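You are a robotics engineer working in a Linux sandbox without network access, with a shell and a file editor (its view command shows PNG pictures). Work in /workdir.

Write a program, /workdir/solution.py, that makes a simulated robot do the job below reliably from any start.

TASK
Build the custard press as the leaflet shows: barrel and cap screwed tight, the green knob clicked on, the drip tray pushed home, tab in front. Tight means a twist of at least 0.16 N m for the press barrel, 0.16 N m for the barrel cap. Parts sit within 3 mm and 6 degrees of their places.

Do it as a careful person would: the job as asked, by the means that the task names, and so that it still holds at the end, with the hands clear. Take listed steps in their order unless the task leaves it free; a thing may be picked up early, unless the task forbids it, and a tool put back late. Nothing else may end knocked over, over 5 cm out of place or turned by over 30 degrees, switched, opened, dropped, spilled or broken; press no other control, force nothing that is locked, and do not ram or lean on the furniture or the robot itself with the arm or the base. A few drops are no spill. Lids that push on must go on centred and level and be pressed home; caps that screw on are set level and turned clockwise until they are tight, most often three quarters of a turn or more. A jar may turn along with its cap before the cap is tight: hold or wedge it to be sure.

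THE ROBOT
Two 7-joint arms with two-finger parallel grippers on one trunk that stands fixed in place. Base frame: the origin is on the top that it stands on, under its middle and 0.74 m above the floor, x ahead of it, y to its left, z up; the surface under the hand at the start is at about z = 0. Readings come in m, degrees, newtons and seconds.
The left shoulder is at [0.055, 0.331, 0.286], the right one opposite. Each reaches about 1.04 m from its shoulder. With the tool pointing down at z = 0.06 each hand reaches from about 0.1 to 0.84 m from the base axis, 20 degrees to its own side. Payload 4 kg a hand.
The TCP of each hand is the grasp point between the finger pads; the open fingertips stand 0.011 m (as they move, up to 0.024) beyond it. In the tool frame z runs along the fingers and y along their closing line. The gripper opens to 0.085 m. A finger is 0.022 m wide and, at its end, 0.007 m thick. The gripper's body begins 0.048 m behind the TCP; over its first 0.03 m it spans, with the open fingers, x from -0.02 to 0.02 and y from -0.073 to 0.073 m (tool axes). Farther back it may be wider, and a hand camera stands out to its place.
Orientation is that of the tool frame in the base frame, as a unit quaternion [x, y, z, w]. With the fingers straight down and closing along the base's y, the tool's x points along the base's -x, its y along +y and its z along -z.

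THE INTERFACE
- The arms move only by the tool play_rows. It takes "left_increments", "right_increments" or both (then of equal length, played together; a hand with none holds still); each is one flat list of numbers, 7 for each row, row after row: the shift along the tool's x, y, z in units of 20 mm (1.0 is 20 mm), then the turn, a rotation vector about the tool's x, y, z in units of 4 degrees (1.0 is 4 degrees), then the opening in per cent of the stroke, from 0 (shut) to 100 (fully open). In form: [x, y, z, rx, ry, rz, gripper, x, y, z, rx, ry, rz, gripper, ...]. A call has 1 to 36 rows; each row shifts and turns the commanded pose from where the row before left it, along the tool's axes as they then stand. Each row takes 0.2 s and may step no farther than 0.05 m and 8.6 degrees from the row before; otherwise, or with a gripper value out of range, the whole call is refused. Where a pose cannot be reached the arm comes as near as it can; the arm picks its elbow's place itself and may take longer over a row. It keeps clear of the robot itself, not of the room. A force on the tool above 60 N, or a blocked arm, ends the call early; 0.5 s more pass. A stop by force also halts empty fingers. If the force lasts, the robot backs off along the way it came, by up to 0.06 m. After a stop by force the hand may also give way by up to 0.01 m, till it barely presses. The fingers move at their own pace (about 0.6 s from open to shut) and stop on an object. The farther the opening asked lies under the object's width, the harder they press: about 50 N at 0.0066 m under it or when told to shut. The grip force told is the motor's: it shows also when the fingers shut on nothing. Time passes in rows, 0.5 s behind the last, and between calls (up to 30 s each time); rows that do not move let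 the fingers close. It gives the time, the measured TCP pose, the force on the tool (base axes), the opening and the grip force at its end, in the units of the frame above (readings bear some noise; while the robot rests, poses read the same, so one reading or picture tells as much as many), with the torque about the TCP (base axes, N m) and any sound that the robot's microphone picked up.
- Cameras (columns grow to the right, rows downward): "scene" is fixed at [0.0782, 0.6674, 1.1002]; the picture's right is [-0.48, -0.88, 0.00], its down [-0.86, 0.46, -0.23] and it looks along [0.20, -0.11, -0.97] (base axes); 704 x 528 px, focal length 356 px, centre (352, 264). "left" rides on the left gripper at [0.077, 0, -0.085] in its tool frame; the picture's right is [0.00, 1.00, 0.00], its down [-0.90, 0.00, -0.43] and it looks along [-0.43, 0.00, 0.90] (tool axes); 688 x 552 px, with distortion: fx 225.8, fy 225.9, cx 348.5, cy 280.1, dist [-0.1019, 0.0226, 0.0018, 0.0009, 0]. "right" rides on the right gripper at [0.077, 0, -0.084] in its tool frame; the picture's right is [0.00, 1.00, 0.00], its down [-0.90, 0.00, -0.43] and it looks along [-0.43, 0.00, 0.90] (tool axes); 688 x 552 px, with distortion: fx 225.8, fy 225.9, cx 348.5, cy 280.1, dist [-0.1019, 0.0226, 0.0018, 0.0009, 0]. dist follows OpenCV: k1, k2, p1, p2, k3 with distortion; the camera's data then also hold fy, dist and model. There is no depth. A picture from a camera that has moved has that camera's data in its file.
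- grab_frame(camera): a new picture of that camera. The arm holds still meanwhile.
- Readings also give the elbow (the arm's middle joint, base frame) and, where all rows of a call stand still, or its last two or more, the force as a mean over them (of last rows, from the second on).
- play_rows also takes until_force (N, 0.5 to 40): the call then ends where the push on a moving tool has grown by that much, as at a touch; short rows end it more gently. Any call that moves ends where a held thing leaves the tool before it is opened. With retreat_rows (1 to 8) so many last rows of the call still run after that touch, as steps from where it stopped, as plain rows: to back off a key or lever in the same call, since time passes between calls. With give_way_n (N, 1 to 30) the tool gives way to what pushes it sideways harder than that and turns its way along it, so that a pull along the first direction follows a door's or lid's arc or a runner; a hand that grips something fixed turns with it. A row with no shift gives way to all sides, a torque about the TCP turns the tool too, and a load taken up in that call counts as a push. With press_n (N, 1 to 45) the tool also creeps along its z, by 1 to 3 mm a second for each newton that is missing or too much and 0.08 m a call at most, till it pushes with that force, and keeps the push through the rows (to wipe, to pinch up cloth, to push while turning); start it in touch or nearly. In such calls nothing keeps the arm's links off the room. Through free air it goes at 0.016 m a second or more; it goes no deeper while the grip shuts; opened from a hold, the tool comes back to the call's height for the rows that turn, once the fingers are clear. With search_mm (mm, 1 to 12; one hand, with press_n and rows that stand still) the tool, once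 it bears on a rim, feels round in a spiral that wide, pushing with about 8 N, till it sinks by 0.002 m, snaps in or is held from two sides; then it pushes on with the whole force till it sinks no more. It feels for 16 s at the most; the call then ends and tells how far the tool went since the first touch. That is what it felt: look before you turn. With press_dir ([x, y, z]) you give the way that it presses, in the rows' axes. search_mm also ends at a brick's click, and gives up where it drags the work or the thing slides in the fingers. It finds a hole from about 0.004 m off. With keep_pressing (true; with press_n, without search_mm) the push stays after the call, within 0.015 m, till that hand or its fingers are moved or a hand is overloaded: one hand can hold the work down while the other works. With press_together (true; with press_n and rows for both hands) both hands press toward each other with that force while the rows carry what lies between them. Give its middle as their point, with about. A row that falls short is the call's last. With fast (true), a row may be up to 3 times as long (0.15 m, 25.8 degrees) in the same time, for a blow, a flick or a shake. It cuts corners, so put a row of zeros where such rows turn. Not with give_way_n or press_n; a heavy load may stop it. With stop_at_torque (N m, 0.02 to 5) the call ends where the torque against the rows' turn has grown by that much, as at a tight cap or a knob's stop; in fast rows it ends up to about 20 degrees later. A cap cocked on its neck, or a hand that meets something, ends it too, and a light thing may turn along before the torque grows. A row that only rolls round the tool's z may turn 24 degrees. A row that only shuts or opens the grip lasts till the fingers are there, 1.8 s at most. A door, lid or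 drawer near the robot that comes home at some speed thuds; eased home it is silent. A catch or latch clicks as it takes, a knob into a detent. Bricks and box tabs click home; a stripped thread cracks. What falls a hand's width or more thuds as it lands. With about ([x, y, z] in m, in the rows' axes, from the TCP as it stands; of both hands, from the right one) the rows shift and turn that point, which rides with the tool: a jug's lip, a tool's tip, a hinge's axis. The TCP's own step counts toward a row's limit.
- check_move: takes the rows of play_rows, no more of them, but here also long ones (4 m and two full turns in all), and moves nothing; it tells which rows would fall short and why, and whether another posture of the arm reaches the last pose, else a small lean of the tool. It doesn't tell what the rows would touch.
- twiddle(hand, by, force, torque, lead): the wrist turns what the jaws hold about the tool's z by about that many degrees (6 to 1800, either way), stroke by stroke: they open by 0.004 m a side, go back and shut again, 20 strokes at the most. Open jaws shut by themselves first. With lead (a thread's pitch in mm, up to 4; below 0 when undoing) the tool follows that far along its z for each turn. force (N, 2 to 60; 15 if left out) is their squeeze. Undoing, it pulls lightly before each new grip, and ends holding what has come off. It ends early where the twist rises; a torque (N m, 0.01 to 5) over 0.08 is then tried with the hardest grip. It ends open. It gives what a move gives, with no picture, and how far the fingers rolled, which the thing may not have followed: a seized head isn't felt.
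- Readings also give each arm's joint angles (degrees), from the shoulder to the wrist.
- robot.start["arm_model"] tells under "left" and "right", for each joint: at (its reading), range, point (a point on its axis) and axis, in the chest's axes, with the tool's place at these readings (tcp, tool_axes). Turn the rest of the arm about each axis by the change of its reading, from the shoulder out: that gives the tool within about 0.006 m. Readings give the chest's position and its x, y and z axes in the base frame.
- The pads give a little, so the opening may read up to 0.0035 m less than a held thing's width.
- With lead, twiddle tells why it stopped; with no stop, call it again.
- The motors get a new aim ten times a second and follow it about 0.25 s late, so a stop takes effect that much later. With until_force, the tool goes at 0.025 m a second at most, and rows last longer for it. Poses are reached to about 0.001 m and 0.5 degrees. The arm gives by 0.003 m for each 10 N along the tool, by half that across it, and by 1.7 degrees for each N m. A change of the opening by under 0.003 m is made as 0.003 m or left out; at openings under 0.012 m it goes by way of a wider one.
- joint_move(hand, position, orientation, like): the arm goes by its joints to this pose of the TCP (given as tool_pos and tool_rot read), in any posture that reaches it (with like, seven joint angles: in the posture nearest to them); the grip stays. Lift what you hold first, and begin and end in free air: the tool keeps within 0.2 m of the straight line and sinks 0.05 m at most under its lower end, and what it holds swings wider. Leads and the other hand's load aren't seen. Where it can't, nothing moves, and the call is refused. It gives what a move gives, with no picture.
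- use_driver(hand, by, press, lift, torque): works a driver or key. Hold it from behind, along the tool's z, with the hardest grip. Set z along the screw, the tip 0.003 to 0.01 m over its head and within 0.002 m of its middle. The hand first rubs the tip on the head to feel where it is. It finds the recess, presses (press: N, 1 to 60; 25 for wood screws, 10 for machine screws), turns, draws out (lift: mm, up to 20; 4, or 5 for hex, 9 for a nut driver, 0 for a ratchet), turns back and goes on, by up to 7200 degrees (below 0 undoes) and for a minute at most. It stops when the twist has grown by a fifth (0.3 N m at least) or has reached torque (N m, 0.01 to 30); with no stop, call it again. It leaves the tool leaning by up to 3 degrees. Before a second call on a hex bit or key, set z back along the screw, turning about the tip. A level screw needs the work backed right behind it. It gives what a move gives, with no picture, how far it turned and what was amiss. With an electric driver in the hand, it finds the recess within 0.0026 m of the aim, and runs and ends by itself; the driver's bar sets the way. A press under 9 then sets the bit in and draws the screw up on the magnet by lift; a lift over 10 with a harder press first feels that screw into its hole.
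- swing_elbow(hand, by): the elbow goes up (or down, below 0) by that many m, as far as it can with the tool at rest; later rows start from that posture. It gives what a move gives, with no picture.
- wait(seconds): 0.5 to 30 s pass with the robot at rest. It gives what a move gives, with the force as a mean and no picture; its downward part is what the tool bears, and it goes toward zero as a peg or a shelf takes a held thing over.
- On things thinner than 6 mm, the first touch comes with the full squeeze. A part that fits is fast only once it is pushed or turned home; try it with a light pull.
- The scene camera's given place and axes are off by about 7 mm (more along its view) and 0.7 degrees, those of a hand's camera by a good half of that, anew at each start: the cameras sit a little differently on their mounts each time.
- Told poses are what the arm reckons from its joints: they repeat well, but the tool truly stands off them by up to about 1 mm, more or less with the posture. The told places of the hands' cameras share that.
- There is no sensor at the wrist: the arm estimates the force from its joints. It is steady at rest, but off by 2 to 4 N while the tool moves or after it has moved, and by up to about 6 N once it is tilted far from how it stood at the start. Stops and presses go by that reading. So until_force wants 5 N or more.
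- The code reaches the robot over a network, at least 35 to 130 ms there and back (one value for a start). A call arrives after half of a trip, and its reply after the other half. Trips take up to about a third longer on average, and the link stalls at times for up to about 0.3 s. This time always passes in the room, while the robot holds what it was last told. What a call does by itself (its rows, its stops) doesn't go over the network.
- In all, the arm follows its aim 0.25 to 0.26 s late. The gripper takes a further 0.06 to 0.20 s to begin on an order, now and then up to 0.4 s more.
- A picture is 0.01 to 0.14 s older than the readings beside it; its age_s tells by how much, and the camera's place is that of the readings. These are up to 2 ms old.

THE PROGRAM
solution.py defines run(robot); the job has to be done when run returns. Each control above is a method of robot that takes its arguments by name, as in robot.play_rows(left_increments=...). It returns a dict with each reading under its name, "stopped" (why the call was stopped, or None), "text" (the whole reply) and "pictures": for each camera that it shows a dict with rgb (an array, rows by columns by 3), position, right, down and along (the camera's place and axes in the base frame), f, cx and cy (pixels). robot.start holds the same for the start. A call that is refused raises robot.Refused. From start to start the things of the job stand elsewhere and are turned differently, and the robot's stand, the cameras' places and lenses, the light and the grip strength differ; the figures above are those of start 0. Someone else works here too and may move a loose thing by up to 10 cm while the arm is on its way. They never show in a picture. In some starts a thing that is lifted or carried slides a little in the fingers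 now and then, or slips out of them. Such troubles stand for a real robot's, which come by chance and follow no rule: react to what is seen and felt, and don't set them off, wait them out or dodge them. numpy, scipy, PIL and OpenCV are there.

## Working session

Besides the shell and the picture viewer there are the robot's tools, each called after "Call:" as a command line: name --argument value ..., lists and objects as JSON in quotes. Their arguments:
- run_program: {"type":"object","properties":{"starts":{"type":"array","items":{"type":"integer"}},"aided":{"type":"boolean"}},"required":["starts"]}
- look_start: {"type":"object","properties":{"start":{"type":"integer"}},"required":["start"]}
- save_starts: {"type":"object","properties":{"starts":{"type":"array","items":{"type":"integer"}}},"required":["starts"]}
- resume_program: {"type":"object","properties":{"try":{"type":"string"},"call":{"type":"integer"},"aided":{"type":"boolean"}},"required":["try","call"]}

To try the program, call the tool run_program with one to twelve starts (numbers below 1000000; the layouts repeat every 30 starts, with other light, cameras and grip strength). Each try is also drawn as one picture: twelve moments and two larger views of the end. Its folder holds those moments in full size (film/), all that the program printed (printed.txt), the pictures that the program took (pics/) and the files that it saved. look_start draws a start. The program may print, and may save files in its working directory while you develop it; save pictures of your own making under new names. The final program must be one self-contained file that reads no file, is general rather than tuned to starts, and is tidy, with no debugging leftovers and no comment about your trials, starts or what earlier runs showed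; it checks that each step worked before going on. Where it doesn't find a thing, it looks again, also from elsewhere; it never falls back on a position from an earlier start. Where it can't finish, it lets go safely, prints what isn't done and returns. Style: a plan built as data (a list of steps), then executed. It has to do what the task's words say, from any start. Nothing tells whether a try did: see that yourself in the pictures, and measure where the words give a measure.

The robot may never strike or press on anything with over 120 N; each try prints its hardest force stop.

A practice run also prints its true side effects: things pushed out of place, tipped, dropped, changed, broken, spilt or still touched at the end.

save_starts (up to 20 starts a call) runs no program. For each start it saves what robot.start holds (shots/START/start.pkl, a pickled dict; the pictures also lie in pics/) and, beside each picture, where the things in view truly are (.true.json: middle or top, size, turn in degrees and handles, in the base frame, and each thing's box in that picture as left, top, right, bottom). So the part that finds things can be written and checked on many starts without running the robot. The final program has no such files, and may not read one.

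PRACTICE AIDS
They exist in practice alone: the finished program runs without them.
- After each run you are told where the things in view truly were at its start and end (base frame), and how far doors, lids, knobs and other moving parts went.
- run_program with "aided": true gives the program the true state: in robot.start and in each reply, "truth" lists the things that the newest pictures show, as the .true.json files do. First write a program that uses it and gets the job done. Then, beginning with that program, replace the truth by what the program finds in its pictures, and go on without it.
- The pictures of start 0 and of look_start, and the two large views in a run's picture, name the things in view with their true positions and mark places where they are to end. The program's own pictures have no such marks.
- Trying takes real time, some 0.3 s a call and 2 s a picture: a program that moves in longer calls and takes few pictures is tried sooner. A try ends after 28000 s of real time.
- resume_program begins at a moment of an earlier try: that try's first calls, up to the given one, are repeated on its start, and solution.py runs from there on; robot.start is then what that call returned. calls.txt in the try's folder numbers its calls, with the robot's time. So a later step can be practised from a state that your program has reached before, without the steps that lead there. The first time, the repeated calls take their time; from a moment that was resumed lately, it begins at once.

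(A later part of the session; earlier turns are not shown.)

Call:
run_program --starts '[0,31,35,7,44,16,48,19,51,25,57,28]'

```text
start 0: the program ran to its end; ended at 43 s after 24 calls; force stops 0; side effects: none; picture: runs/018_start0/film.png
truly, at the start (base frame, m): press stand middle [0.395, 0.535, 0.037], turned -104.0 degrees; steel nozzle middle [0.162, 0.883, 0.018], turned 28.0 degrees; blue nozzle middle [0.085, 0.781, 0.018], turned 164.0 degrees; seal ring middle [0.235, 0.815, 0.046], turned 90.0 degrees; press piston middle [0.275, 0.342, 0.062], turned 84.0 degrees; portion collar middle [0.26, 0.427, 0.01], turned -109.0 degrees; drip tray middle [0.201, 0.604, 0.018], turned 114.0 degrees; press barrel middle [0.171, 0.352, 0.028], turned 68.0 degrees; barrel cap middle [0.435, 0.705, 0.009], turned 97.0 degrees; palm knob middle [0.4, 0.841, 0.016], turned 64.0 degrees; brown egg middle [0.314, -0.016, 0.036], turned 90.0 degrees; lifting knob middle [0.32, 0.08, 0.018], turned 90.0 degrees; long sleeve middle [0.255, 0.06, 0.03], turned 90.0 degrees; brown egg middle [0.246, -0.016, 0.036], turned 90.0 degrees; brown egg middle [0.314, -0.084, 0.036], turned 90.0 degrees; short sleeve middle [0.255, 0.123, 0.015], turned 90.0 degrees
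truly, at the end (base frame, m): press stand middle [0.395, 0.535, 0.037], turned -104.0 degrees; steel nozzle middle [0.162, 0.883, 0.018], turned 28.0 degrees; blue nozzle middle [0.085, 0.781, 0.018], turned 164.0 degrees; seal ring middle [0.235, 0.815, 0.046], turned 90.0 degrees; press piston middle [0.275, 0.342, 0.062], turned 84.0 degrees; portion collar middle [0.26, 0.427, 0.01], turned -109.0 degrees; drip tray middle [0.201, 0.604, 0.018], turned 114.0 degrees; press barrel middle [0.171, 0.352, 0.028], turned 68.0 degrees; barrel cap middle [0.435, 0.705, 0.009], turned 97.0 degrees; palm knob middle [0.4, 0.841, 0.016], turned 64.0 degrees; custard press leaflet middle [0.613, 0.549, 0.133], turned -90.0 degrees; nozzle holder middle [0.235, 0.815, 0.023], turned -90.0 degrees; brown egg middle [0.314, -0.084, 0.036], turned 90.0 degrees; brown egg middle [0.246, -0.084, 0.036], turned 90.0 degrees; brown egg middle [0.314, -0.016, 0.036], turned 90.0 degrees; brown egg middle [0.246, -0.016, 0.036], turned 90.0 degrees

start 31: the program ran to its end; ended at 41 s after 24 calls; force stops 0; side effects: none; picture: runs/018_start31/film.png
truly, at the start (base frame, m): press stand middle [0.245, 0.473, 0.037], turned 0.0 degrees; steel nozzle middle [0.152, 0.702, 0.018], turned -46.0 degrees; blue nozzle middle [0.085, 0.565, 0.018], turned -93.0 degrees; seal ring middle [0.235, 0.715, 0.046], turned 90.0 degrees; press piston middle [0.337, 0.208, 0.062], turned 59.0 degrees; portion collar middle [0.378, 0.453, 0.01], turned -115.0 degrees; drip tray middle [0.244, 0.325, 0.018], turned -94.0 degrees; press barrel middle [0.141, 0.214, 0.048], turned 88.0 degrees; barrel cap middle [0.373, 0.629, 0.009], turned -161.0 degrees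; palm knob middle [0.338, 0.746, 0.016], turned 88.0 degrees; nozzle holder middle [0.235, 0.715, 0.023], turned -90.0 degrees; fried spring roll middle [0.145, 0.99, 0.012], turned -6.0 degrees; lifting knob middle [0.32, -0.02, 0.018], turned 90.0 degrees; long sleeve middle [0.255, -0.04, 0.03], turned 90.0 degrees; short sleeve middle [0.255, 0.023, 0.015], turned 90.0 degrees; brown egg middle [0.314, -0.116, 0.036], turned 90.0 degrees
truly, at the end (base frame, m): press stand middle [0.245, 0.473, 0.037], turned 0.0 degrees; steel nozzle middle [0.152, 0.702, 0.018], turned -46.0 degrees; blue nozzle middle [0.085, 0.565, 0.018], turned -93.0 degrees; seal ring middle [0.235, 0.715, 0.046], turned 90.0 degrees; press piston middle [0.337, 0.208, 0.062], turned 59.0 degrees; portion collar middle [0.378, 0.453, 0.01], turned -115.0 degrees; drip tray middle [0.244, 0.325, 0.018], turned -94.0 degrees; press barrel middle [0.141, 0.214, 0.048], turned 88.0 degrees; barrel cap middle [0.373, 0.629, 0.009], turned -161.0 degrees; palm knob middle [0.338, 0.746, 0.016], turned 88.0 degrees; nozzle holder middle [0.235, 0.715, 0.023], turned -90.0 degrees; custard press leaflet middle [0.579, 0.413, 0.133], turned -91.0 degrees; brown egg middle [0.314, -0.116, 0.036], turned 90.0 degrees
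truly, parts that move: pink snack box right inner wall turns from 90 (shut) to 0 (open) degrees: 0 at the start, 0 to 0 on the way, 0 at the end

start 35: the program ran to its end; ended at 40 s after 24 calls; force stops 0; side effects: none; picture: runs/018_start35/film.png
truly, at the start (base frame, m): press stand middle [0.406, 0.182, 0.037], turned -40.0 degrees; steel nozzle middle [0.281, 0.38, 0.018], turned 15.0 degrees; blue nozzle middle [0.213, 0.288, 0.018], turned -16.0 degrees; seal ring middle [0.4, 0.482, 0.046], turned 73.0 degrees; press piston middle [0.064, 0.21, 0.062], turned -44.0 degrees; portion collar middle [0.276, 0.111, 0.01], turned -143.0 degrees; drip tray middle [0.194, 0.141, 0.018], turned -139.0 degrees; press barrel middle [0.241, 0.059, 0.048], turned 43.0 degrees; barrel cap middle [0.568, 0.248, 0.009], turned 18.0 degrees; palm knob middle [0.512, 0.394, 0.016], turned 165.0 degrees; nozzle holder middle [0.4, 0.482, 0.023], turned -107.0 degrees; custard press leaflet middle [0.634, 0.073, 0.133], turned -131.0 degrees; fried spring roll middle [0.591, 0.668, 0.012], turned -51.0 degrees; small cracker sandwich middle [0.672, 0.587, 0.011], turned -130.0 degrees
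truly, at the end (base frame, m): press stand middle [0.406, 0.182, 0.037], turned -40.0 degrees; steel nozzle middle [0.281, 0.38, 0.018], turned 15.0 degrees; blue nozzle middle [0.213, 0.288, 0.018], turned -16.0 degrees; seal ring middle [0.4, 0.482, 0.046], turned 73.0 degrees; press piston middle [0.064, 0.21, 0.062], turned -44.0 degrees; portion collar middle [0.276, 0.111, 0.01], turned -143.0 degrees; drip tray middle [0.194, 0.141, 0.018], turned -139.0 degrees; press barrel middle [0.241, 0.059, 0.048], turned 43.0 degrees; barrel cap middle [0.568, 0.248, 0.009], turned 18.0 degrees; palm knob middle [0.512, 0.394, 0.016], turned 165.0 degrees; custard press leaflet middle [0.634, 0.073, 0.133], turned -131.0 degrees; nozzle holder middle [0.4, 0.482, 0.023], turned -107.0 degrees

start 7: the program ran to its end; ended at 40 s after 24 calls; force stops 0; side effects: none; picture: runs/018_start7/film.png
truly, at the start (base frame, m): press stand middle [0.343, 0.32, 0.037], turned -90.0 degrees; steel nozzle middle [0.027, 0.437, 0.018], turned 131.0 degrees; blue nozzle middle [0.342, 0.551, 0.018], turned -103.0 degrees; seal ring middle [0.169, 0.495, 0.046], turned 89.0 degrees; press piston middle [0.242, 0.043, 0.062], turned -93.0 degrees; portion collar middle [0.159, 0.334, 0.01], turned -126.0 degrees; drip tray middle [0.185, 0.24, 0.018], turned -91.0 degrees; press barrel middle [0.297, 0.17, 0.048], turned 122.0 degrees; barrel cap middle [0.259, 0.483, 0.009], turned 103.0 degrees; palm knob middle [0.258, 0.642, 0.016], turned -26.0 degrees; custard press leaflet middle [0.559, 0.351, 0.133], turned -88.0 degrees; custard pot middle [0.305, 0.84, 0.015], turned -90.0 degrees; nozzle holder middle [0.169, 0.495, 0.023], turned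 -91.0 degrees; lifting knob middle [0.27, -0.17, 0.018], turned 90.0 degrees; short sleeve middle [0.205, -0.127, 0.015], turned 90.0 degrees; small cracker sandwich middle [0.21, 0.84, 0.011], turned -85.0 degrees
truly, at the end (base frame, m): press stand middle [0.343, 0.32, 0.037], turned -90.0 degrees; steel nozzle middle [0.027, 0.437, 0.018], turned 131.0 degrees; blue nozzle middle [0.342, 0.551, 0.018], turned -103.0 degrees; seal ring middle [0.169, 0.495, 0.046], turned 89.0 degrees; press piston middle [0.242, 0.043, 0.062], turned -93.0 degrees; portion collar middle [0.159, 0.334, 0.01], turned -126.0 degrees; drip tray middle [0.185, 0.24, 0.018], turned -91.0 degrees; press barrel middle [0.297, 0.17, 0.048], turned 122.0 degrees; barrel cap middle [0.259, 0.483, 0.009], turned 103.0 degrees; palm knob middle [0.258, 0.642, 0.016], turned -26.0 degrees; nozzle holder middle [0.169, 0.495, 0.023], turned -91.0 degrees; custard press leaflet middle [0.559, 0.351, 0.133], turned -88.0 degrees; lifting knob middle [0.27, -0.17, 0.018], turned 90.0 degrees; long sleeve middle [0.205, -0.19, 0.03], turned 90.0 degrees

start 44: the program ran to its end; ended at 43 s after 24 calls; force stops 0; side effects: none; picture: runs/018_start44/film.png
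truly, at the start (base frame, m): press stand middle [0.235, 0.463, 0.037], turned 175.0 degrees; steel nozzle middle [0.12, 0.789, 0.016], turned -79.0 degrees; blue nozzle middle [0.358, 0.633, 0.018], turned 94.0 degrees; seal ring middle [0.172, 0.667, 0.046], turned 101.0 degrees; press piston middle [0.162, 0.315, 0.062], turned 84.0 degrees; portion collar middle [0.356, 0.348, 0.01], turned -84.0 degrees; drip tray middle [0.257, 0.314, 0.018], turned -111.0 degrees; press barrel middle [0.103, 0.209, 0.028], turned 95.0 degrees; barrel cap middle [0.271, 0.632, 0.009], turned 89.0 degrees; palm knob middle [0.325, 0.743, 0.016], turned 86.0 degrees; nozzle holder middle [0.172, 0.667, 0.023], turned -79.0 degrees; small cracker sandwich middle [0.21, 0.94, 0.011], turned -85.0 degrees; custard pot middle [0.305, 0.94, 0.015], turned -90.0 degrees; fried spring roll middle [0.095, 0.94, 0.012], turned -6.0 degrees; lifting knob middle [0.27, -0.07, 0.018], turned 90.0 degrees; short sleeve middle [0.205, -0.027, 0.015], turned 90.0 degrees
truly, at the end (base frame, m): press stand middle [0.235, 0.463, 0.037], turned 175.0 degrees; steel nozzle middle [0.12, 0.789, 0.016], turned -79.0 degrees; seal ring middle [0.172, 0.667, 0.046], turned 101.0 degrees; press piston middle [0.162, 0.315, 0.062], turned 84.0 degrees; portion collar middle [0.356, 0.348, 0.01], turned -84.0 degrees; drip tray middle [0.257, 0.314, 0.018], turned -111.0 degrees; press barrel middle [0.103, 0.209, 0.028], turned 95.0 degrees; barrel cap middle [0.271, 0.632, 0.009], turned 89.0 degrees; palm knob middle [0.325, 0.743, 0.016], turned 86.0 degrees; nozzle holder middle [0.172, 0.667, 0.023], turned -79.0 degrees; custard press leaflet middle [0.55, 0.362, 0.133], turned -94.0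 degrees; brown egg middle [0.264, -0.166, 0.036], turned 90.0 degrees; long sleeve middle [0.205, -0.09, 0.03], turned 90.0 degrees; lifting knob middle [0.27, -0.07, 0.018], turned 90.0 degrees; brown egg middle [0.196, -0.166, 0.036], turned 90.0 degrees; brown egg middle [0.264, -0.234, 0.036], turned 90.0 degrees
truly, parts that move: pink snack box right inner wall turns from 90 (shut) to 0 (open) degrees: 0 at the start, 0 to 0 on the way, 0 at the end; pink snack box right wall top turns from 90 (shut) to 0 (open) degrees: 0 at the start, 0 to 0 on the way, 0 at the end

start 16: the program ran to its end; ended at 40 s after 24 calls; force stops 0; side effects: none; picture: runs/018_start16/film.png
truly, at the start (base frame, m): press stand middle [0.326, 0.209, 0.037], turned -136.0 degrees; steel nozzle middle [0.21, 0.318, 0.018], turned 105.0 degrees; blue nozzle middle [0.586, 0.435, 0.018], turned 102.0 degrees; seal ring middle [0.418, 0.432, 0.046], turned 66.0 degrees; press piston middle [0.185, -0.018, 0.062], turned -170.0 degrees; portion collar middle [0.381, 0.111, 0.01], turned 30.0 degrees; drip tray middle [0.275, 0.028, 0.018], turned -126.0 degrees; press barrel middle [0.099, 0.08, 0.028], turned -4.0 degrees; barrel cap middle [0.551, 0.276, 0.009], turned 39.0 degrees; palm knob middle [0.523, 0.383, 0.016], turned -21.0 degrees; nozzle holder middle [0.418, 0.432, 0.023], turned -114.0 degrees; custard press leaflet middle [0.581, 0.018, 0.133], turned -129.0 degrees; fried spring roll middle [0.591, 0.668, 0.012], turned -51.0 degrees; small cracker sandwich middle [0.672, 0.587, 0.011], turned -130.0 degrees
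truly, at the end (base frame, m): press stand middle [0.326, 0.209, 0.037], turned -136.0 degrees; steel nozzle middle [0.21, 0.318, 0.018], turned 105.0 degrees; blue nozzle middle [0.586, 0.435, 0.018], turned 102.0 degrees; seal ring middle [0.418, 0.432, 0.046], turned 66.0 degrees; press piston middle [0.185, -0.018, 0.062], turned -170.0 degrees; portion collar middle [0.381, 0.111, 0.01], turned 30.0 degrees; drip tray middle [0.275, 0.028, 0.018], turned -126.0 degrees; press barrel middle [0.099, 0.08, 0.028], turned -4.0 degrees; barrel cap middle [0.551, 0.276, 0.009], turned 39.0 degrees; palm knob middle [0.523, 0.383, 0.016], turned -21.0 degrees; nozzle holder middle [0.418, 0.432, 0.023], turned -114.0 degrees; custard press leaflet middle [0.581, 0.018, 0.133], turned -129.0 degrees

start 48: the program ran to its end; ended at 39 s after 24 calls; force stops 0; side effects: none; picture: runs/018_start48/film.png
truly, at the start (base frame, m): press stand middle [0.365, 0.191, 0.037], turned -149.0 degrees; steel nozzle middle [0.429, 0.542, 0.016], turned -56.0 degrees; blue nozzle middle [0.628, 0.297, 0.018], turned 172.0 degrees; seal ring middle [0.365, 0.471, 0.046], turned 13.0 degrees; press piston middle [0.099, -0.033, 0.062], turned -29.0 degrees; portion collar middle [0.137, 0.168, 0.01], turned 47.0 degrees; drip tray middle [0.221, 0.29, 0.018], turned -152.0 degrees; press barrel middle [0.088, 0.073, 0.048], turned 76.0 degrees; barrel cap middle [0.498, 0.31, 0.009], turned 59.0 degrees; palm knob middle [0.563, 0.256, 0.016], turned 115.0 degrees; nozzle holder middle [0.365, 0.471, 0.023], turned -167.0 degrees; custard press leaflet middle [0.665, 0.079, 0.133], turned -137.0 degrees; fried spring roll middle [0.591, 0.668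, 0.012], turned -51.0 degrees; small cracker sandwich middle [0.672, 0.587, 0.011], turned -130.0 degrees; custard pot middle [0.739, 0.52, 0.015], turned -135.0 degrees
truly, at the end (base frame, m): press stand middle [0.365, 0.191, 0.037], turned -149.0 degrees; steel nozzle middle [0.429, 0.542, 0.016], turned -56.0 degrees; blue nozzle middle [0.628, 0.297, 0.018], turned 172.0 degrees; seal ring middle [0.365, 0.471, 0.046], turned 13.0 degrees; press piston middle [0.099, -0.033, 0.062], turned -29.0 degrees; portion collar middle [0.137, 0.168, 0.01], turned 47.0 degrees; drip tray middle [0.221, 0.29, 0.018], turned -152.0 degrees; press barrel middle [0.088, 0.073, 0.048], turned 76.0 degrees; barrel cap middle [0.498, 0.31, 0.009], turned 59.0 degrees; palm knob middle [0.563, 0.256, 0.016], turned 115.0 degrees; nozzle holder middle [0.365, 0.471, 0.023], turned -167.0 degrees; custard press leaflet middle [0.665, 0.079, 0.133], turned -137.0 degrees

start 19: the program ran to its end; ended at 40 s after 24 calls; force stops 0; side effects: none; picture: runs/018_start19/film.png
truly, at the start (base frame, m): press stand middle [0.325, 0.143, 0.037], turned 175.0 degrees; steel nozzle middle [0.06, 0.227, 0.018], turned -85.0 degrees; blue nozzle middle [0.269, 0.436, 0.018], turned -98.0 degrees; seal ring middle [0.168, 0.406, 0.046], turned 98.0 degrees; press piston middle [0.257, -0.184, 0.062], turned 62.0 degrees; portion collar middle [0.413, 0.007, 0.01], turned 133.0 degrees; drip tray middle [0.194, -0.024, 0.018], turned -108.0 degrees; press barrel middle [0.074, -0.125, 0.048], turned 123.0 degrees; barrel cap middle [0.371, 0.288, 0.009], turned 68.0 degrees; palm knob middle [0.379, 0.385, 0.016], turned 117.0 degrees; custard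 press leaflet middle [0.565, 0.177, 0.133], turned -94.0 degrees; custard pot middle [0.305, 0.64, 0.015], turned -90.0 degrees; nozzle holder middle [0.168, 0.406, 0.023], turned -82.0 degrees
truly, at the end (base frame, m): press stand middle [0.325, 0.143, 0.037], turned 175.0 degrees; steel nozzle middle [0.06, 0.227, 0.018], turned -85.0 degrees; blue nozzle middle [0.269, 0.436, 0.018], turned -98.0 degrees; seal ring middle [0.168, 0.406, 0.046], turned 98.0 degrees; press piston middle [0.257, -0.184, 0.062], turned 62.0 degrees; portion collar middle [0.413, 0.007, 0.01], turned 133.0 degrees; drip tray middle [0.194, -0.024, 0.018], turned -108.0 degrees; press barrel middle [0.074, -0.125, 0.048], turned 123.0 degrees; barrel cap middle [0.371, 0.288, 0.009], turned 68.0 degrees; palm knob middle [0.379, 0.385, 0.016], turned 117.0 degrees; custard press leaflet middle [0.565, 0.177, 0.133], turned -94.0 degrees; nozzle holder middle [0.168, 0.406, 0.023], turned -82.0 degrees
truly, parts that move: pink snack box right inner wall turns from 90 (shut) to 0 (open) degrees: 0 at the start, 0 to 0 on the way, 0 at the end; pink snack box right wall top turns from 90 (shut) to 0 (open) degrees: 0 at the start, 0 to 0 on the way, 0 at the end; pink snack box right outer wall turns from 90 (shut) to 0 (open) degrees: -0 at the start, -0 to -0 on the way, -0 at the end; pink snack box right front ear turns from 90 (shut) to 0 (open) degrees: -0 at the start, -0 to -0 on the way, -0 at the end

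start 51: the program ran to its end; ended at 40 s after 24 calls; force stops 0; side effects: none; picture: runs/018_start51/film.png
truly, at the start (base frame, m): press stand middle [0.407, 0.208, 0.037], turned 8.0 degrees; steel nozzle middle [0.063, 0.451, 0.018], turned -36.0 degrees; blue nozzle middle [0.155, 0.309, 0.018], turned -45.0 degrees; seal ring middle [0.242, 0.507, 0.046], turned 88.0 degrees; press piston middle [0.15, 0.14, 0.062], turned -177.0 degrees; portion collar middle [0.159, 0.238, 0.01], turned -164.0 degrees; drip tray middle [0.247, 0.144, 0.018], turned -89.0 degrees; press barrel middle [0.257, 0.029, 0.048], turned 99.0 degrees; barrel cap middle [0.328, 0.411, 0.009], turned -82.0 degrees; palm knob middle [0.435, 0.419, 0.016], turned 102.0 degrees; nozzle holder middle [0.242, 0.507, 0.023], turned -92.0 degrees; custard pot middle [0.355, 0.79, 0.015], turned -90.0 degrees; small cracker sandwich middle [0.26, 0.79, 0.011], turned -85.0 degrees; custard press leaflet middle [0.625, 0.288, 0.133], turned -89.0 degrees; short sleeve middle [0.255, -0.177, 0.015], turned 90.0 degrees; lifting knob middle [0.32, -0.22, 0.018], turned 90.0 degrees
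truly, at the end (base frame, m): press stand middle [0.407, 0.208, 0.037], turned 8.0 degrees; steel nozzle middle [0.063, 0.451, 0.018], turned -36.0 degrees; blue nozzle middle [0.155, 0.309, 0.018], turned -45.0 degrees; seal ring middle [0.242, 0.507, 0.046], turned 88.0 degrees; press piston middle [0.15, 0.14, 0.062], turned -177.0 degrees; portion collar middle [0.159, 0.238, 0.01], turned -164.0 degrees; drip tray middle [0.247, 0.144, 0.018], turned -89.0 degrees; press barrel middle [0.257, 0.029, 0.048], turned 99.0 degrees; barrel cap middle [0.328, 0.411, 0.009], turned -82.0 degrees; palm knob middle [0.435, 0.419, 0.016], turned 102.0 degrees; custard press leaflet middle [0.625, 0.288, 0.133], turned -89.0 degrees; nozzle holder middle [0.242, 0.507, 0.023], turned -92.0 degrees
truly, parts that move: pink snack box right inner wall turns from 90 (shut) to 0 (open) degrees: 0 at the start, 0 to 0 on the way, 0 at the end

start 25: the program ran to its end; ended at 42 s after 24 calls; force stops 0; side effects: none; picture: runs/018_start25/film.png
truly, at the start (base frame, m): press stand middle [0.44, 0.547, 0.037], turned 92.0 degrees; steel nozzle middle [0.307, 0.679, 0.018], turned 169.0 degrees; blue nozzle middle [0.314, 0.602, 0.018], turned 61.0 degrees; seal ring middle [0.16, 0.76, 0.046], turned 77.0 degrees; press piston middle [0.182, 0.343, 0.062], turned -165.0 degrees; portion collar middle [0.322, 0.533, 0.01], turned 135.0 degrees; drip tray middle [0.226, 0.481, 0.018], turned 78.0 degrees; press barrel middle [0.309, 0.344, 0.028], turned 161.0 degrees; barrel cap middle [0.375, 0.769, 0.009], turned 70.0 degrees; palm knob middle [0.371, 0.89, 0.016], turned 56.0 degrees; brown egg middle [0.314, -0.016, 0.036], turned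 90.0 degrees; brown egg middle [0.314, -0.084, 0.036], turned 90.0 degrees; lifting knob middle [0.32, 0.08, 0.018], turned 90.0 degrees; brown egg middle [0.246, -0.016, 0.036], turned 90.0 degrees; long sleeve middle [0.255, 0.06, 0.03], turned 90.0 degrees; egg holder middle [0.28, -0.05, 0.011], turned -90.0 degrees
truly, at the end (base frame, m): press stand middle [0.44, 0.547, 0.037], turned 92.0 degrees; steel nozzle middle [0.307, 0.679, 0.018], turned 169.0 degrees; blue nozzle middle [0.314, 0.602, 0.018], turned 61.0 degrees; seal ring middle [0.16, 0.76, 0.046], turned 77.0 degrees; press piston middle [0.182, 0.343, 0.062], turned -165.0 degrees; portion collar middle [0.322, 0.533, 0.01], turned 135.0 degrees; drip tray middle [0.226, 0.481, 0.018], turned 78.0 degrees; press barrel middle [0.309, 0.344, 0.028], turned 161.0 degrees; barrel cap middle [0.375, 0.769, 0.009], turned 70.0 degrees; palm knob middle [0.371, 0.89, 0.016], turned 56.0 degrees; custard press leaflet middle [0.633, 0.6, 0.133], turned -90.0 degrees; nozzle holder middle [0.16, 0.76, 0.023], turned -103.0 degrees; brown egg middle [0.246, -0.084, 0.036], turned 90.0 degrees; brown egg middle [0.314, -0.084, 0.036], turned 90.0 degrees; brown egg middle [0.246, -0.016, 0.036], turned 90.0 degrees; brown egg middle [0.314, -0.016, 0.036], turned 90.0 degrees

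start 57: the program ran to its end; ended at 40 s after 23 calls; force stops 0; side effects: none; picture: runs/018_start57/film.png
truly, at the start (base frame, m): press stand middle [0.336, 0.217, 0.037], turned -134.0 degrees; steel nozzle middle [0.399, 0.54, 0.016], turned 9.0 degrees; blue nozzle middle [0.458, 0.147, 0.018], turned -132.0 degrees; seal ring middle [0.317, 0.457, 0.046], turned 14.0 degrees; press piston middle [0.415, 0.063, 0.062], turned -13.0 degrees; portion collar middle [0.155, 0.043, 0.01], turned -98.0 degrees; drip tray middle [0.196, 0.3, 0.018], turned -160.0 degrees; press barrel middle [0.078, 0.078, 0.048], turned 56.0 degrees; barrel cap middle [0.525, 0.263, 0.009], turned 55.0 degrees; palm knob middle [0.482, 0.426, 0.016], turned 54.0 degrees; custard press leaflet middle [0.541, -0.053, 0.133], turned -135.0 degrees; nozzle holder middle [0.316, 0.457, 0.023], turned -166.0 degrees; fried spring roll middle [0.591, 0.668, 0.012], turned -51.0 degrees; small cracker sandwich middle [0.672, 0.587, 0.011], turned -130.0 degrees; pink snack box right inner wall middle [0.709, 0.705, 0.001], turned to 0.0 degrees (shut 90.0, open 0.0); custard pot middle [0.739, 0.52, 0.015], turned -135.0 degrees
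truly, at the end (base frame, m): press stand middle [0.336, 0.217, 0.037], turned -134.0 degrees; steel nozzle middle [0.399, 0.54, 0.016], turned 9.0 degrees; blue nozzle middle [0.458, 0.147, 0.018], turned -132.0 degrees; seal ring middle [0.317, 0.457, 0.046], turned 14.0 degrees; press piston middle [0.415, 0.063, 0.062], turned -13.0 degrees; portion collar middle [0.155, 0.043, 0.01], turned -98.0 degrees; drip tray middle [0.196, 0.3, 0.018], turned -160.0 degrees; press barrel middle [0.078, 0.078, 0.048], turned 56.0 degrees; barrel cap middle [0.525, 0.263, 0.009], turned 55.0 degrees; palm knob middle [0.482, 0.426, 0.016], turned 54.0 degrees; nozzle holder middle [0.316, 0.457, 0.023], turned -166.0 degrees; custard press leaflet middle [0.541, -0.053, 0.133], turned -135.0 degrees
truly, parts that move: pink snack box right inner wall turns from 90 (shut) to 0 (open) degrees: 0 at the start, 0 to 0 on the way, 0 at the end; pink snack box right wall top turns from 90 (shut) to 0 (open) degrees: 0 at the start, 0 to 0 on the way, 0 at the end

start 28: the program ran to its end; ended at 44 s after 24 calls; force stops 0; side effects: none; picture: runs/018_start28/film.png
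truly, at the start (base frame, m): press stand middle [0.279, 0.578, 0.037], turned 91.0 degrees; steel nozzle middle [0.186, 0.933, 0.016], turned -163.0 degrees; blue nozzle middle [0.12, 0.655, 0.018], turned 62.0 degrees; seal ring middle [0.232, 0.802, 0.046], turned 91.0 degrees; press piston middle [0.32, 0.285, 0.062], turned 17.0 degrees; portion collar middle [0.496, 0.415, 0.01], turned -116.0 degrees; drip tray middle [0.269, 0.421, 0.018], turned -87.0 degrees; press barrel middle [0.171, 0.337, 0.048], turned 87.0 degrees; barrel cap middle [0.341, 0.746, 0.009], turned -118.0 degrees; palm knob middle [0.325, 0.868, 0.016], turned 68.0 degrees; brown egg middle [0.314, -0.016, 0.036], turned 90.0 degrees; brown egg middle [0.314, -0.084, 0.036], turned 90.0 degrees; lifting knob middle [0.32, 0.08, 0.018], turned 90.0 degrees; brown egg middle [0.246, -0.016, 0.036], turned 90.0 degrees; long sleeve middle [0.255, 0.06, 0.03], turned 90.0 degrees; egg holder middle [0.28, -0.05, 0.011], turned -90.0 degrees
truly, at the end (base frame, m): press stand middle [0.279, 0.578, 0.037], turned 91.0 degrees; steel nozzle middle [0.186, 0.933, 0.016], turned -163.0 degrees; blue nozzle middle [0.12, 0.655, 0.018], turned 62.0 degrees; seal ring middle [0.232, 0.802, 0.046], turned 91.0 degrees; press piston middle [0.32, 0.285, 0.062], turned 17.0 degrees; portion collar middle [0.496, 0.415, 0.01], turned -116.0 degrees; drip tray middle [0.269, 0.421, 0.018], turned -87.0 degrees; press barrel middle [0.171, 0.337, 0.048], turned 87.0 degrees; barrel cap middle [0.341, 0.746, 0.009], turned -118.0 degrees; palm knob middle [0.325, 0.868, 0.016], turned 68.0 degrees; custard press leaflet middle [0.512, 0.666, 0.133], turned -91.0 degrees; nozzle holder middle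 [0.232, 0.802, 0.023], turned -89.0 degrees; brown egg middle [0.246, -0.084, 0.036], turned 90.0 degrees; brown egg middle [0.314, -0.084, 0.036], turned 90.0 degrees; brown egg middle [0.246, -0.016, 0.036], turned 90.0 degrees; brown egg middle [0.314, -0.016, 0.036], turned 90.0 degrees
```

```bash
cd /workdir && ls && wc -l src/*.py dev/*.py && cat build.sh
```

```text
__pycache__
build.sh
dev
pics
runs
shots
solution.py
src
start0
truth.py
v
   74 src/10_geometry.py
  104 src/20_shape.py
   88 src/30_parts.py
  147 src/50_arm.py
  128 src/60_planner.py
   64 dev/base.py
   12 dev/e1.py
   16 dev/e2.py
   20 dev/e3.py
   32 dev/e4.py
   14 dev/e5.py
   23 dev/e6.py
    9 dev/e7.py
   71 dev/fitgeo.py
   13 dev/g1.py
   11 dev/g2.py
   24 dev/g3.py
   42 dev/m0.py
   25 dev/m1.py
   13 dev/m2.py
   41 dev/m3.py
   36 dev/m4.py
   10 dev/m5.py
    9 dev/mont.py
   10 dev/ov.py
   14 dev/p1.py
   17 dev/p2.py
   21 dev/rect.py
    5 dev/showrun.py
   11 dev/tw.py
 1104 total
#!/bin/bash
# usage: build.sh files... -> solution.py
out=/workdir/solution.py; : > $out
for f in "$@"; do cat $f >> $out; printf '\n\n' >> $out; done
python - <<'P'
s=open('/workdir/solution.py').read().rstrip()+'\n'
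open('/workdir/solution.py','w').write(s); compile(s,'solution.py','exec')
P
```

```bash
cd /workdir && cat src/10_geometry.py src/20_shape.py src/30_parts.py
```

```text
import itertools
from functools import cached_property

import cv2
import numpy as np
from numpy.linalg import inv, norm
from scipy.spatial.transform import Rotation

# ----------------------------------------------------------------------------
# Geometry. Poses are 4 x 4 matrices; lengths are in m and angles in degrees.
# ----------------------------------------------------------------------------

MM = 0.001
X, Y, Z = np.eye(3)


def unit(v):
    v = np.asarray(v, float)
    return v / np.maximum(norm(v, axis=-1, keepdims=True), 1e-12)


def frame(position=(0, 0, 0), axes=np.eye(3)):
    pose = np.eye(4)
    pose[:3, :3], pose[:3, 3] = axes, position
    return pose


def shift(x=0.0, y=0.0, z=0.0):
    return frame((x, y, z))


def turn(axis, degrees):
    return frame(axes=cv2.Rodrigues(unit(axis) * np.radians(degrees))[0])


def nudge(six):
    """The pose for a shift (m) and a rotation vector (degrees)."""
    return frame(six[:3], cv2.Rodrigues(np.radians(np.asarray(six[3:], float)))[0])


def carry(pose, points):
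    return np.asarray(points, float) @ pose[:3, :3].T + pose[:3, 3]


def heading(v):
    return np.degrees(np.arctan2(v[1], v[0]))


def toward(degrees):
    return np.array([np.cos(np.radians(degrees)), np.sin(np.radians(degrees)), 0.0])


def wrap(degrees):
    return (degrees + 180) % 360 - 180


def angle(a, b):
    return np.degrees(np.arccos(np.clip(unit(a) @ unit(b), -1, 1)))


def rotation_between(a, b):
    """The rotation vector (degrees, in the axes of a) that turns pose a into pose b."""
    return Rotation.from_matrix(a[:3, :3].T @ b[:3, :3]).as_rotvec(degrees=True)


def between(a, b, share):
    pose = a @ nudge([0, 0, 0, *(rotation_between(a, b) * share)])
    pose[:3, 3] = a[:3, 3] + share * (b[:3, 3] - a[:3, 3])
    return pose


def pointing_down(position, yaw, pitch=0.0):
    """A tool pose with its camera toward yaw; a positive pitch leans the hand that way."""
    return frame(position) @ turn(Z, yaw) @ turn(Y, pitch) @ turn(X, 180)


class Shape:
    """A solid, given in mm: an outline (r, z) turned about z, and boxes, less upright bores.

    Its marks are the edges that a picture shows: circles (x, y, r, z), lines (two points)
    and the flanks of turned surfaces (two outline points).
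    """

    GRID = 0.25 * MM
    SIGHT = np.r_[np.arange(0.8, 12, 0.8), np.arange(12, 130, 2.5)] * MM

    def __init__(self, outline=(), boxes=(), bores=(), circles=(), lines=(), flanks=()):
        self.outline = np.reshape(outline, (-1, 2)) * MM
        self.boxes = np.reshape(boxes, (-1, 3, 2)) * MM
        self.bores = np.reshape(bores, (-1, 4)) * MM
        self.circles = np.reshape(circles, (-1, 4)) * MM
        self.lines = np.reshape(lines, (-1, 2, 3)) * MM
        self.flanks = np.reshape(flanks, (-1, 2, 2)) * MM

    @cached_property
    def section(self):
        """Signed distances to the outline, on a grid over r and z."""
        low = self.outline[:, 1].min() - 0.02
        size = ((self.outline.max(0) - [0, low] + 0.02) / self.GRID).astype(int)
        mask = np.zeros(size[::-1], np.uint8)
        corners = (self.outline - [0, low]) / self.GRID
        cv2.fillPoly(mask, [np.round(corners).astype(np.int32)], 1)
        outer, inner = (cv2.distanceTransform(m, cv2.DIST_L2, 5) for m in (1 - mask, mask))
        return low, np.where(mask, 1 - inner, outer) * self.GRID

    @cached_property
    def skin(self):
        """Points spread over the surface."""
        points = [np.zeros((0, 3))]
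        for a, b in zip(self.outline, np.roll(self.outline, -1, 0)):
            for radius, z in np.linspace(a, b, int(norm(b - a) / 0.007) + 1, False):
                turns = np.linspace(0, 2 * np.pi, 4 * int(radius / 0.005) + 4, False)
                points.append(np.c_[radius * np.cos(turns), radius * np.sin(turns), z + 0 * turns])
        for box in self.boxes:
            step = max(0.01, np.ptp(box, axis=1).max() / 12)
            points.append(list(itertools.product(*(np.linspace(lo, hi, int((hi - lo) / step) + 2) for lo, hi in box))))
        points = np.vstack(points)
        return points[np.abs(self.distance(points)) < 0.6 * MM]

    @cached_property
    def middle(self):
        return (self.skin.min(0) + self.skin.max(0)) / 2

    @cached_property
    def radius(self):
        return norm(self.skin - self.middle, axis=1).max()

    def distance(self, points):
        """How far points lie outside the solid (below 0: inside)."""
        x, y, z = np.moveaxis(points, -1, 0)
        gap = np.full(x.shape, np.inf)
        for box in self.boxes:
            dx, dy, dz = (np.maximum(lo - c, c - hi) for c, (lo, hi) in zip((x, y, z), box))
            out = np.sqrt(np.maximum(dx, 0) ** 2 + np.maximum(dy, 0) ** 2 + np.maximum(dz, 0) ** 2)
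            gap = np.minimum(gap, out + np.minimum(np.maximum(np.maximum(dx, dy), dz), 0))
        for bx, by, radius, floor in self.bores:
            gap = np.maximum(gap, np.minimum(radius - np.hypot(x - bx, y - by), z - floor))
        if len(self.outline):
            low, table = self.section
            row, col = (z - low) / self.GRID, np.hypot(x, y) / self.GRID
            i, j = np.clip(row, 0, table.shape[0] - 1), np.minimum(col, table.shape[1] - 1)
            near = table[(i + 0.5).astype(int), (j + 0.5).astype(int)]
            gap = np.minimum(gap, near + np.hypot(row - i, col - j) * self.GRID)
        return gap

    def hides(self, points, eye):
        """Which of the points this solid hides from the eye."""
        rays = points[:, None] + unit(eye - points)[:, None] * self.SIGHT[:, None]
        return (self.distance(rays.astype(np.float32)) < -0.15 * MM).any(1)

    def marks(self, eye, spacing):
        """Points on the edges as seen from the eye, and the edges' directions there."""
        points, tangents = [], []
        for x, y, radius, z in self.circles:
            a = np.linspace(0, 2 * np.pi, max(10, int(2 * np.pi * radius / spacing)), False)
            points.append(np.c_[x + radius * np.cos(a), y + radius * np.sin(a), z + 0 * a])
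            tangents.append(np.c_[-np.sin(a), np.cos(a), 0 * a])
        lines = list(self.lines)
        for (r0, z0), (r1, z1) in self.flanks:
            cosine = (r0 + (r1 - r0) * (eye[2] - z0) / (z1 - z0)) / max(norm(eye[:2]), MM)
            for side in (-1, 1) if abs(cosine) < 0.97 else ():
                out = toward(heading(eye) + side * np.degrees(np.arccos(cosine)))
                lines.append((out * r0 + Z * z0, out * r1 + Z * z1))
        for a, b in lines:
            count = max(1, int(norm(b - a) / spacing))
            points.append(a + np.outer((np.arange(count) + 0.5) / count, b - a))
            tangents.append(np.tile(unit(b - a), (count, 1)))
        return np.vstack(points), np.vstack(tangents)


def rim(x0, x1, y0, y1, z, inset=0.0):
    """The four sides of a level rectangle, each shortened by inset at both ends."""
    return ([((x0 + inset, y, z), (x1 - inset, y, z)) for y in (y0, y1)]
            + [((x, y0 + inset, z), (x, y1 - inset, z)) for x in (x0, x1)])


def rings(*corners):
    return [(0, 0, r, z) for r, z in corners]
# ----------------------------------------------------------------------------
# The things of the job. Sizes in this section are in mm.
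# ----------------------------------------------------------------------------

class Part:
    """A kind of thing: its shape and colour, the tilts it can rest at and where it is held.

    A pinch is a point (x, y, z), the yaw of the hand there, the width between the pads
    and how far the fingertips should reach past the point.
    """

    def __init__(self, name, shape, colour, pinches=(), tilts=(0,)):
        self.name, self.shape, self.colour, self.pinches, self.tilts = name, shape, colour, pinches, tilts
        self.round = not len(shape.boxes)

    def resting(self, tilt):
        """The pose on the table at this tilt, with the part's middle over the origin."""
        pose = turn(Y, tilt) @ frame(-self.shape.middle if tilt else (0, 0, 0))
        return shift(z=-carry(pose, self.shape.skin)[:, 2].min()) @ pose


def nozzle(name, colour):
    return Part(name, Shape(
        outline=[(6, 0), (8, 0), (14, 12), (14, 25), (23.5, 25), (23.5, 33), (15, 33), (15, 36), (11, 36), (11, 12)],
        circles=rings((23.5, 33), (23.5, 25), (15, 36), (11, 36), (8, 0)),
        flanks=[((8, 0), (14, 12)), ((14, 12), (14, 25)), ((23.5, 25), (23.5, 33))]),
        colour, pinches=[(0, 0, 31, 0, 47, 6)], tilts=(0, 58, 180))


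STEEL_NOZZLE, BLUE_NOZZLE = nozzle("steel nozzle", "metal"), nozzle("blue nozzle", "blue")

STAND = Part("stand", Shape(
    outline=[(15.5, 60), (22.9, 60), (22.9, 74), (15.5, 74)],
    boxes=[((-62, 75), (-100, 50), (0, 12)), ((-54, 116), (-36, 36), (58.5, 66)),
           ((-52, -42), (-30, 30), (10, 59)), ((42, 52), (-30, 30), (10, 59)),
           ((-45.5, -40.6), (-61, 30), (10, 18)), ((40.6, 45.5), (-61, 30), (10, 18)),
           ((-39, 39), (36, 41), (10, 20))],
    bores=[(0, 0, 15.5, 30), (86, 0, 14.6, 30)],
    circles=[*rings((22.9, 74), (15.5, 74)), (86, 0, 14.6, 66)],
    lines=rim(-62, 75, -100, 50, 12, 4) + rim(-54, 116, -36, 36, 66, 4)), "cream")

TRAY = Part("drip tray", Shape(
    boxes=[((-39, 39), (-41, 41), (0, 2)), ((-15.5, 15.5), (-44, -41), (0, 36)),
           ((-39, -36.5), (-41, 41), (0, 14)), ((36.5, 39), (-41, 41), (0, 14)),
           ((-39, 39), (-41, -38.5), (0, 14)), ((-39, 39), (38.5, 41), (0, 14))],
    lines=[*rim(-39, 39, -41, 41, 14, 5), *rim(-39, 39, -41, 41, 0, 5), *rim(-15.5, 15.5, -44, -41, 36),
           *[((x, -42.5, 15), (x, -42.5, 35)) for x in (-15.5, 15.5)]]),
    "metal", pinches=[(0, -42.5, 30, yaw, 31 if yaw % 180 else 3, 9) for yaw in (0, 90, 180, 270)])

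RING = Part("seal ring", Shape(
    outline=[(16, 0), (23.5, 0), (23.5, 6), (16, 6)],
    circles=rings((23.5, 6), (23.5, 0), (16, 6), (16, 0))), "red", pinches=[(0, 0, 3, 0, 41.5, 6)])

BARREL = Part("barrel", Shape(
    outline=[(25.5, 0), (30, 0), (30, 29), (23.3, 29), (23.3, 86), (24, 86), (24, 95), (21.2, 95), (21.2, 21),
             (25.5, 21)],
    circles=rings((30, 0), (30, 29), (24, 95), (21.2, 95)),
    flanks=[((30, 0), (30, 29)), ((23.3, 29), (23.3, 86))]),
    "white", pinches=[(0, 0, 72, 0, 48, 12)], tilts=(0, 95, 180))

PISTON = Part("piston", Shape(
    outline=[(0, 0), (20.5, 0), (20.5, 12), (5, 12), (5, 124), (0, 124)],
    circles=rings((20.5, 0), (20.5, 12), (5, 124)), flanks=[((20.5, 0), (20.5, 12)), ((5, 14), (5, 124))]),
    "white", pinches=[(0, 0, 108, 0, 10, 12), (0, 0, 55, 0, 10, 8)], tilts=(0, 98))

CAP = Part("barrel cap", Shape(
    outline=[(25.5, 0), (29.5, 0), (29.5, 18), (5.8, 18), (5.8, 13), (25.5, 13)],
    circles=rings((29.5, 0), (29.5, 18), (5.8, 18)), flanks=[((29.5, 0), (29.5, 18))]),
    "black", pinches=[(0, 0, 14, 0, 59, 9)], tilts=(0, 180))

COLLAR = Part("collar", Shape(
    outline=[(5.8, 0), (12, 0), (12, 20), (5.8, 20)],
    circles=rings((12, 0), (12, 20), (5.8, 20), (5.8, 0)), flanks=[((12, 0), (12, 20))]),
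    "orange", pinches=[(0, 0, 14, 0, 24, 8)], tilts=(0, 90))

KNOB = Part("knob", Shape(
    outline=[(5.2, 0), (11.6, 0), (11.6, 15), (21, 19), (21, 28), (16, 32), (0, 32), (0, 14), (5.2, 14)],
    circles=rings((11.6, 0), (21, 19), (21, 28), (16, 32)), flanks=[((11.6, 0), (11.6, 15)), ((21, 19), (21, 28))]),
    "green", pinches=[(0, 0, 25, 0, 42, 7)], tilts=(0, 64, 180))

HOLDER = Part("ring holder", Shape(
    outline=[(0, 30), (19.5, 30), (19.5, 43), (14, 43), (14, 46), (0, 46)],
    boxes=[((-100, 100), (-30, 30), (0, 36))],
    circles=[(x, 0, 15, 36) for x in (-68, 68)], lines=rim(-100, 100, -30, 30, 36, 3)), "wood")

LEAFLET = Part("leaflet", Shape(
    boxes=[((-215, 215), (-100 + 24 * i, 110), (0, 33.5 * (i + 1))) for i in range(8)],
    lines=[((-205, -96, 0), (205, -96, 0)), *[((x, -96, 0), (x, 10, 146)) for x in (-210, 210)]]), "white")
```

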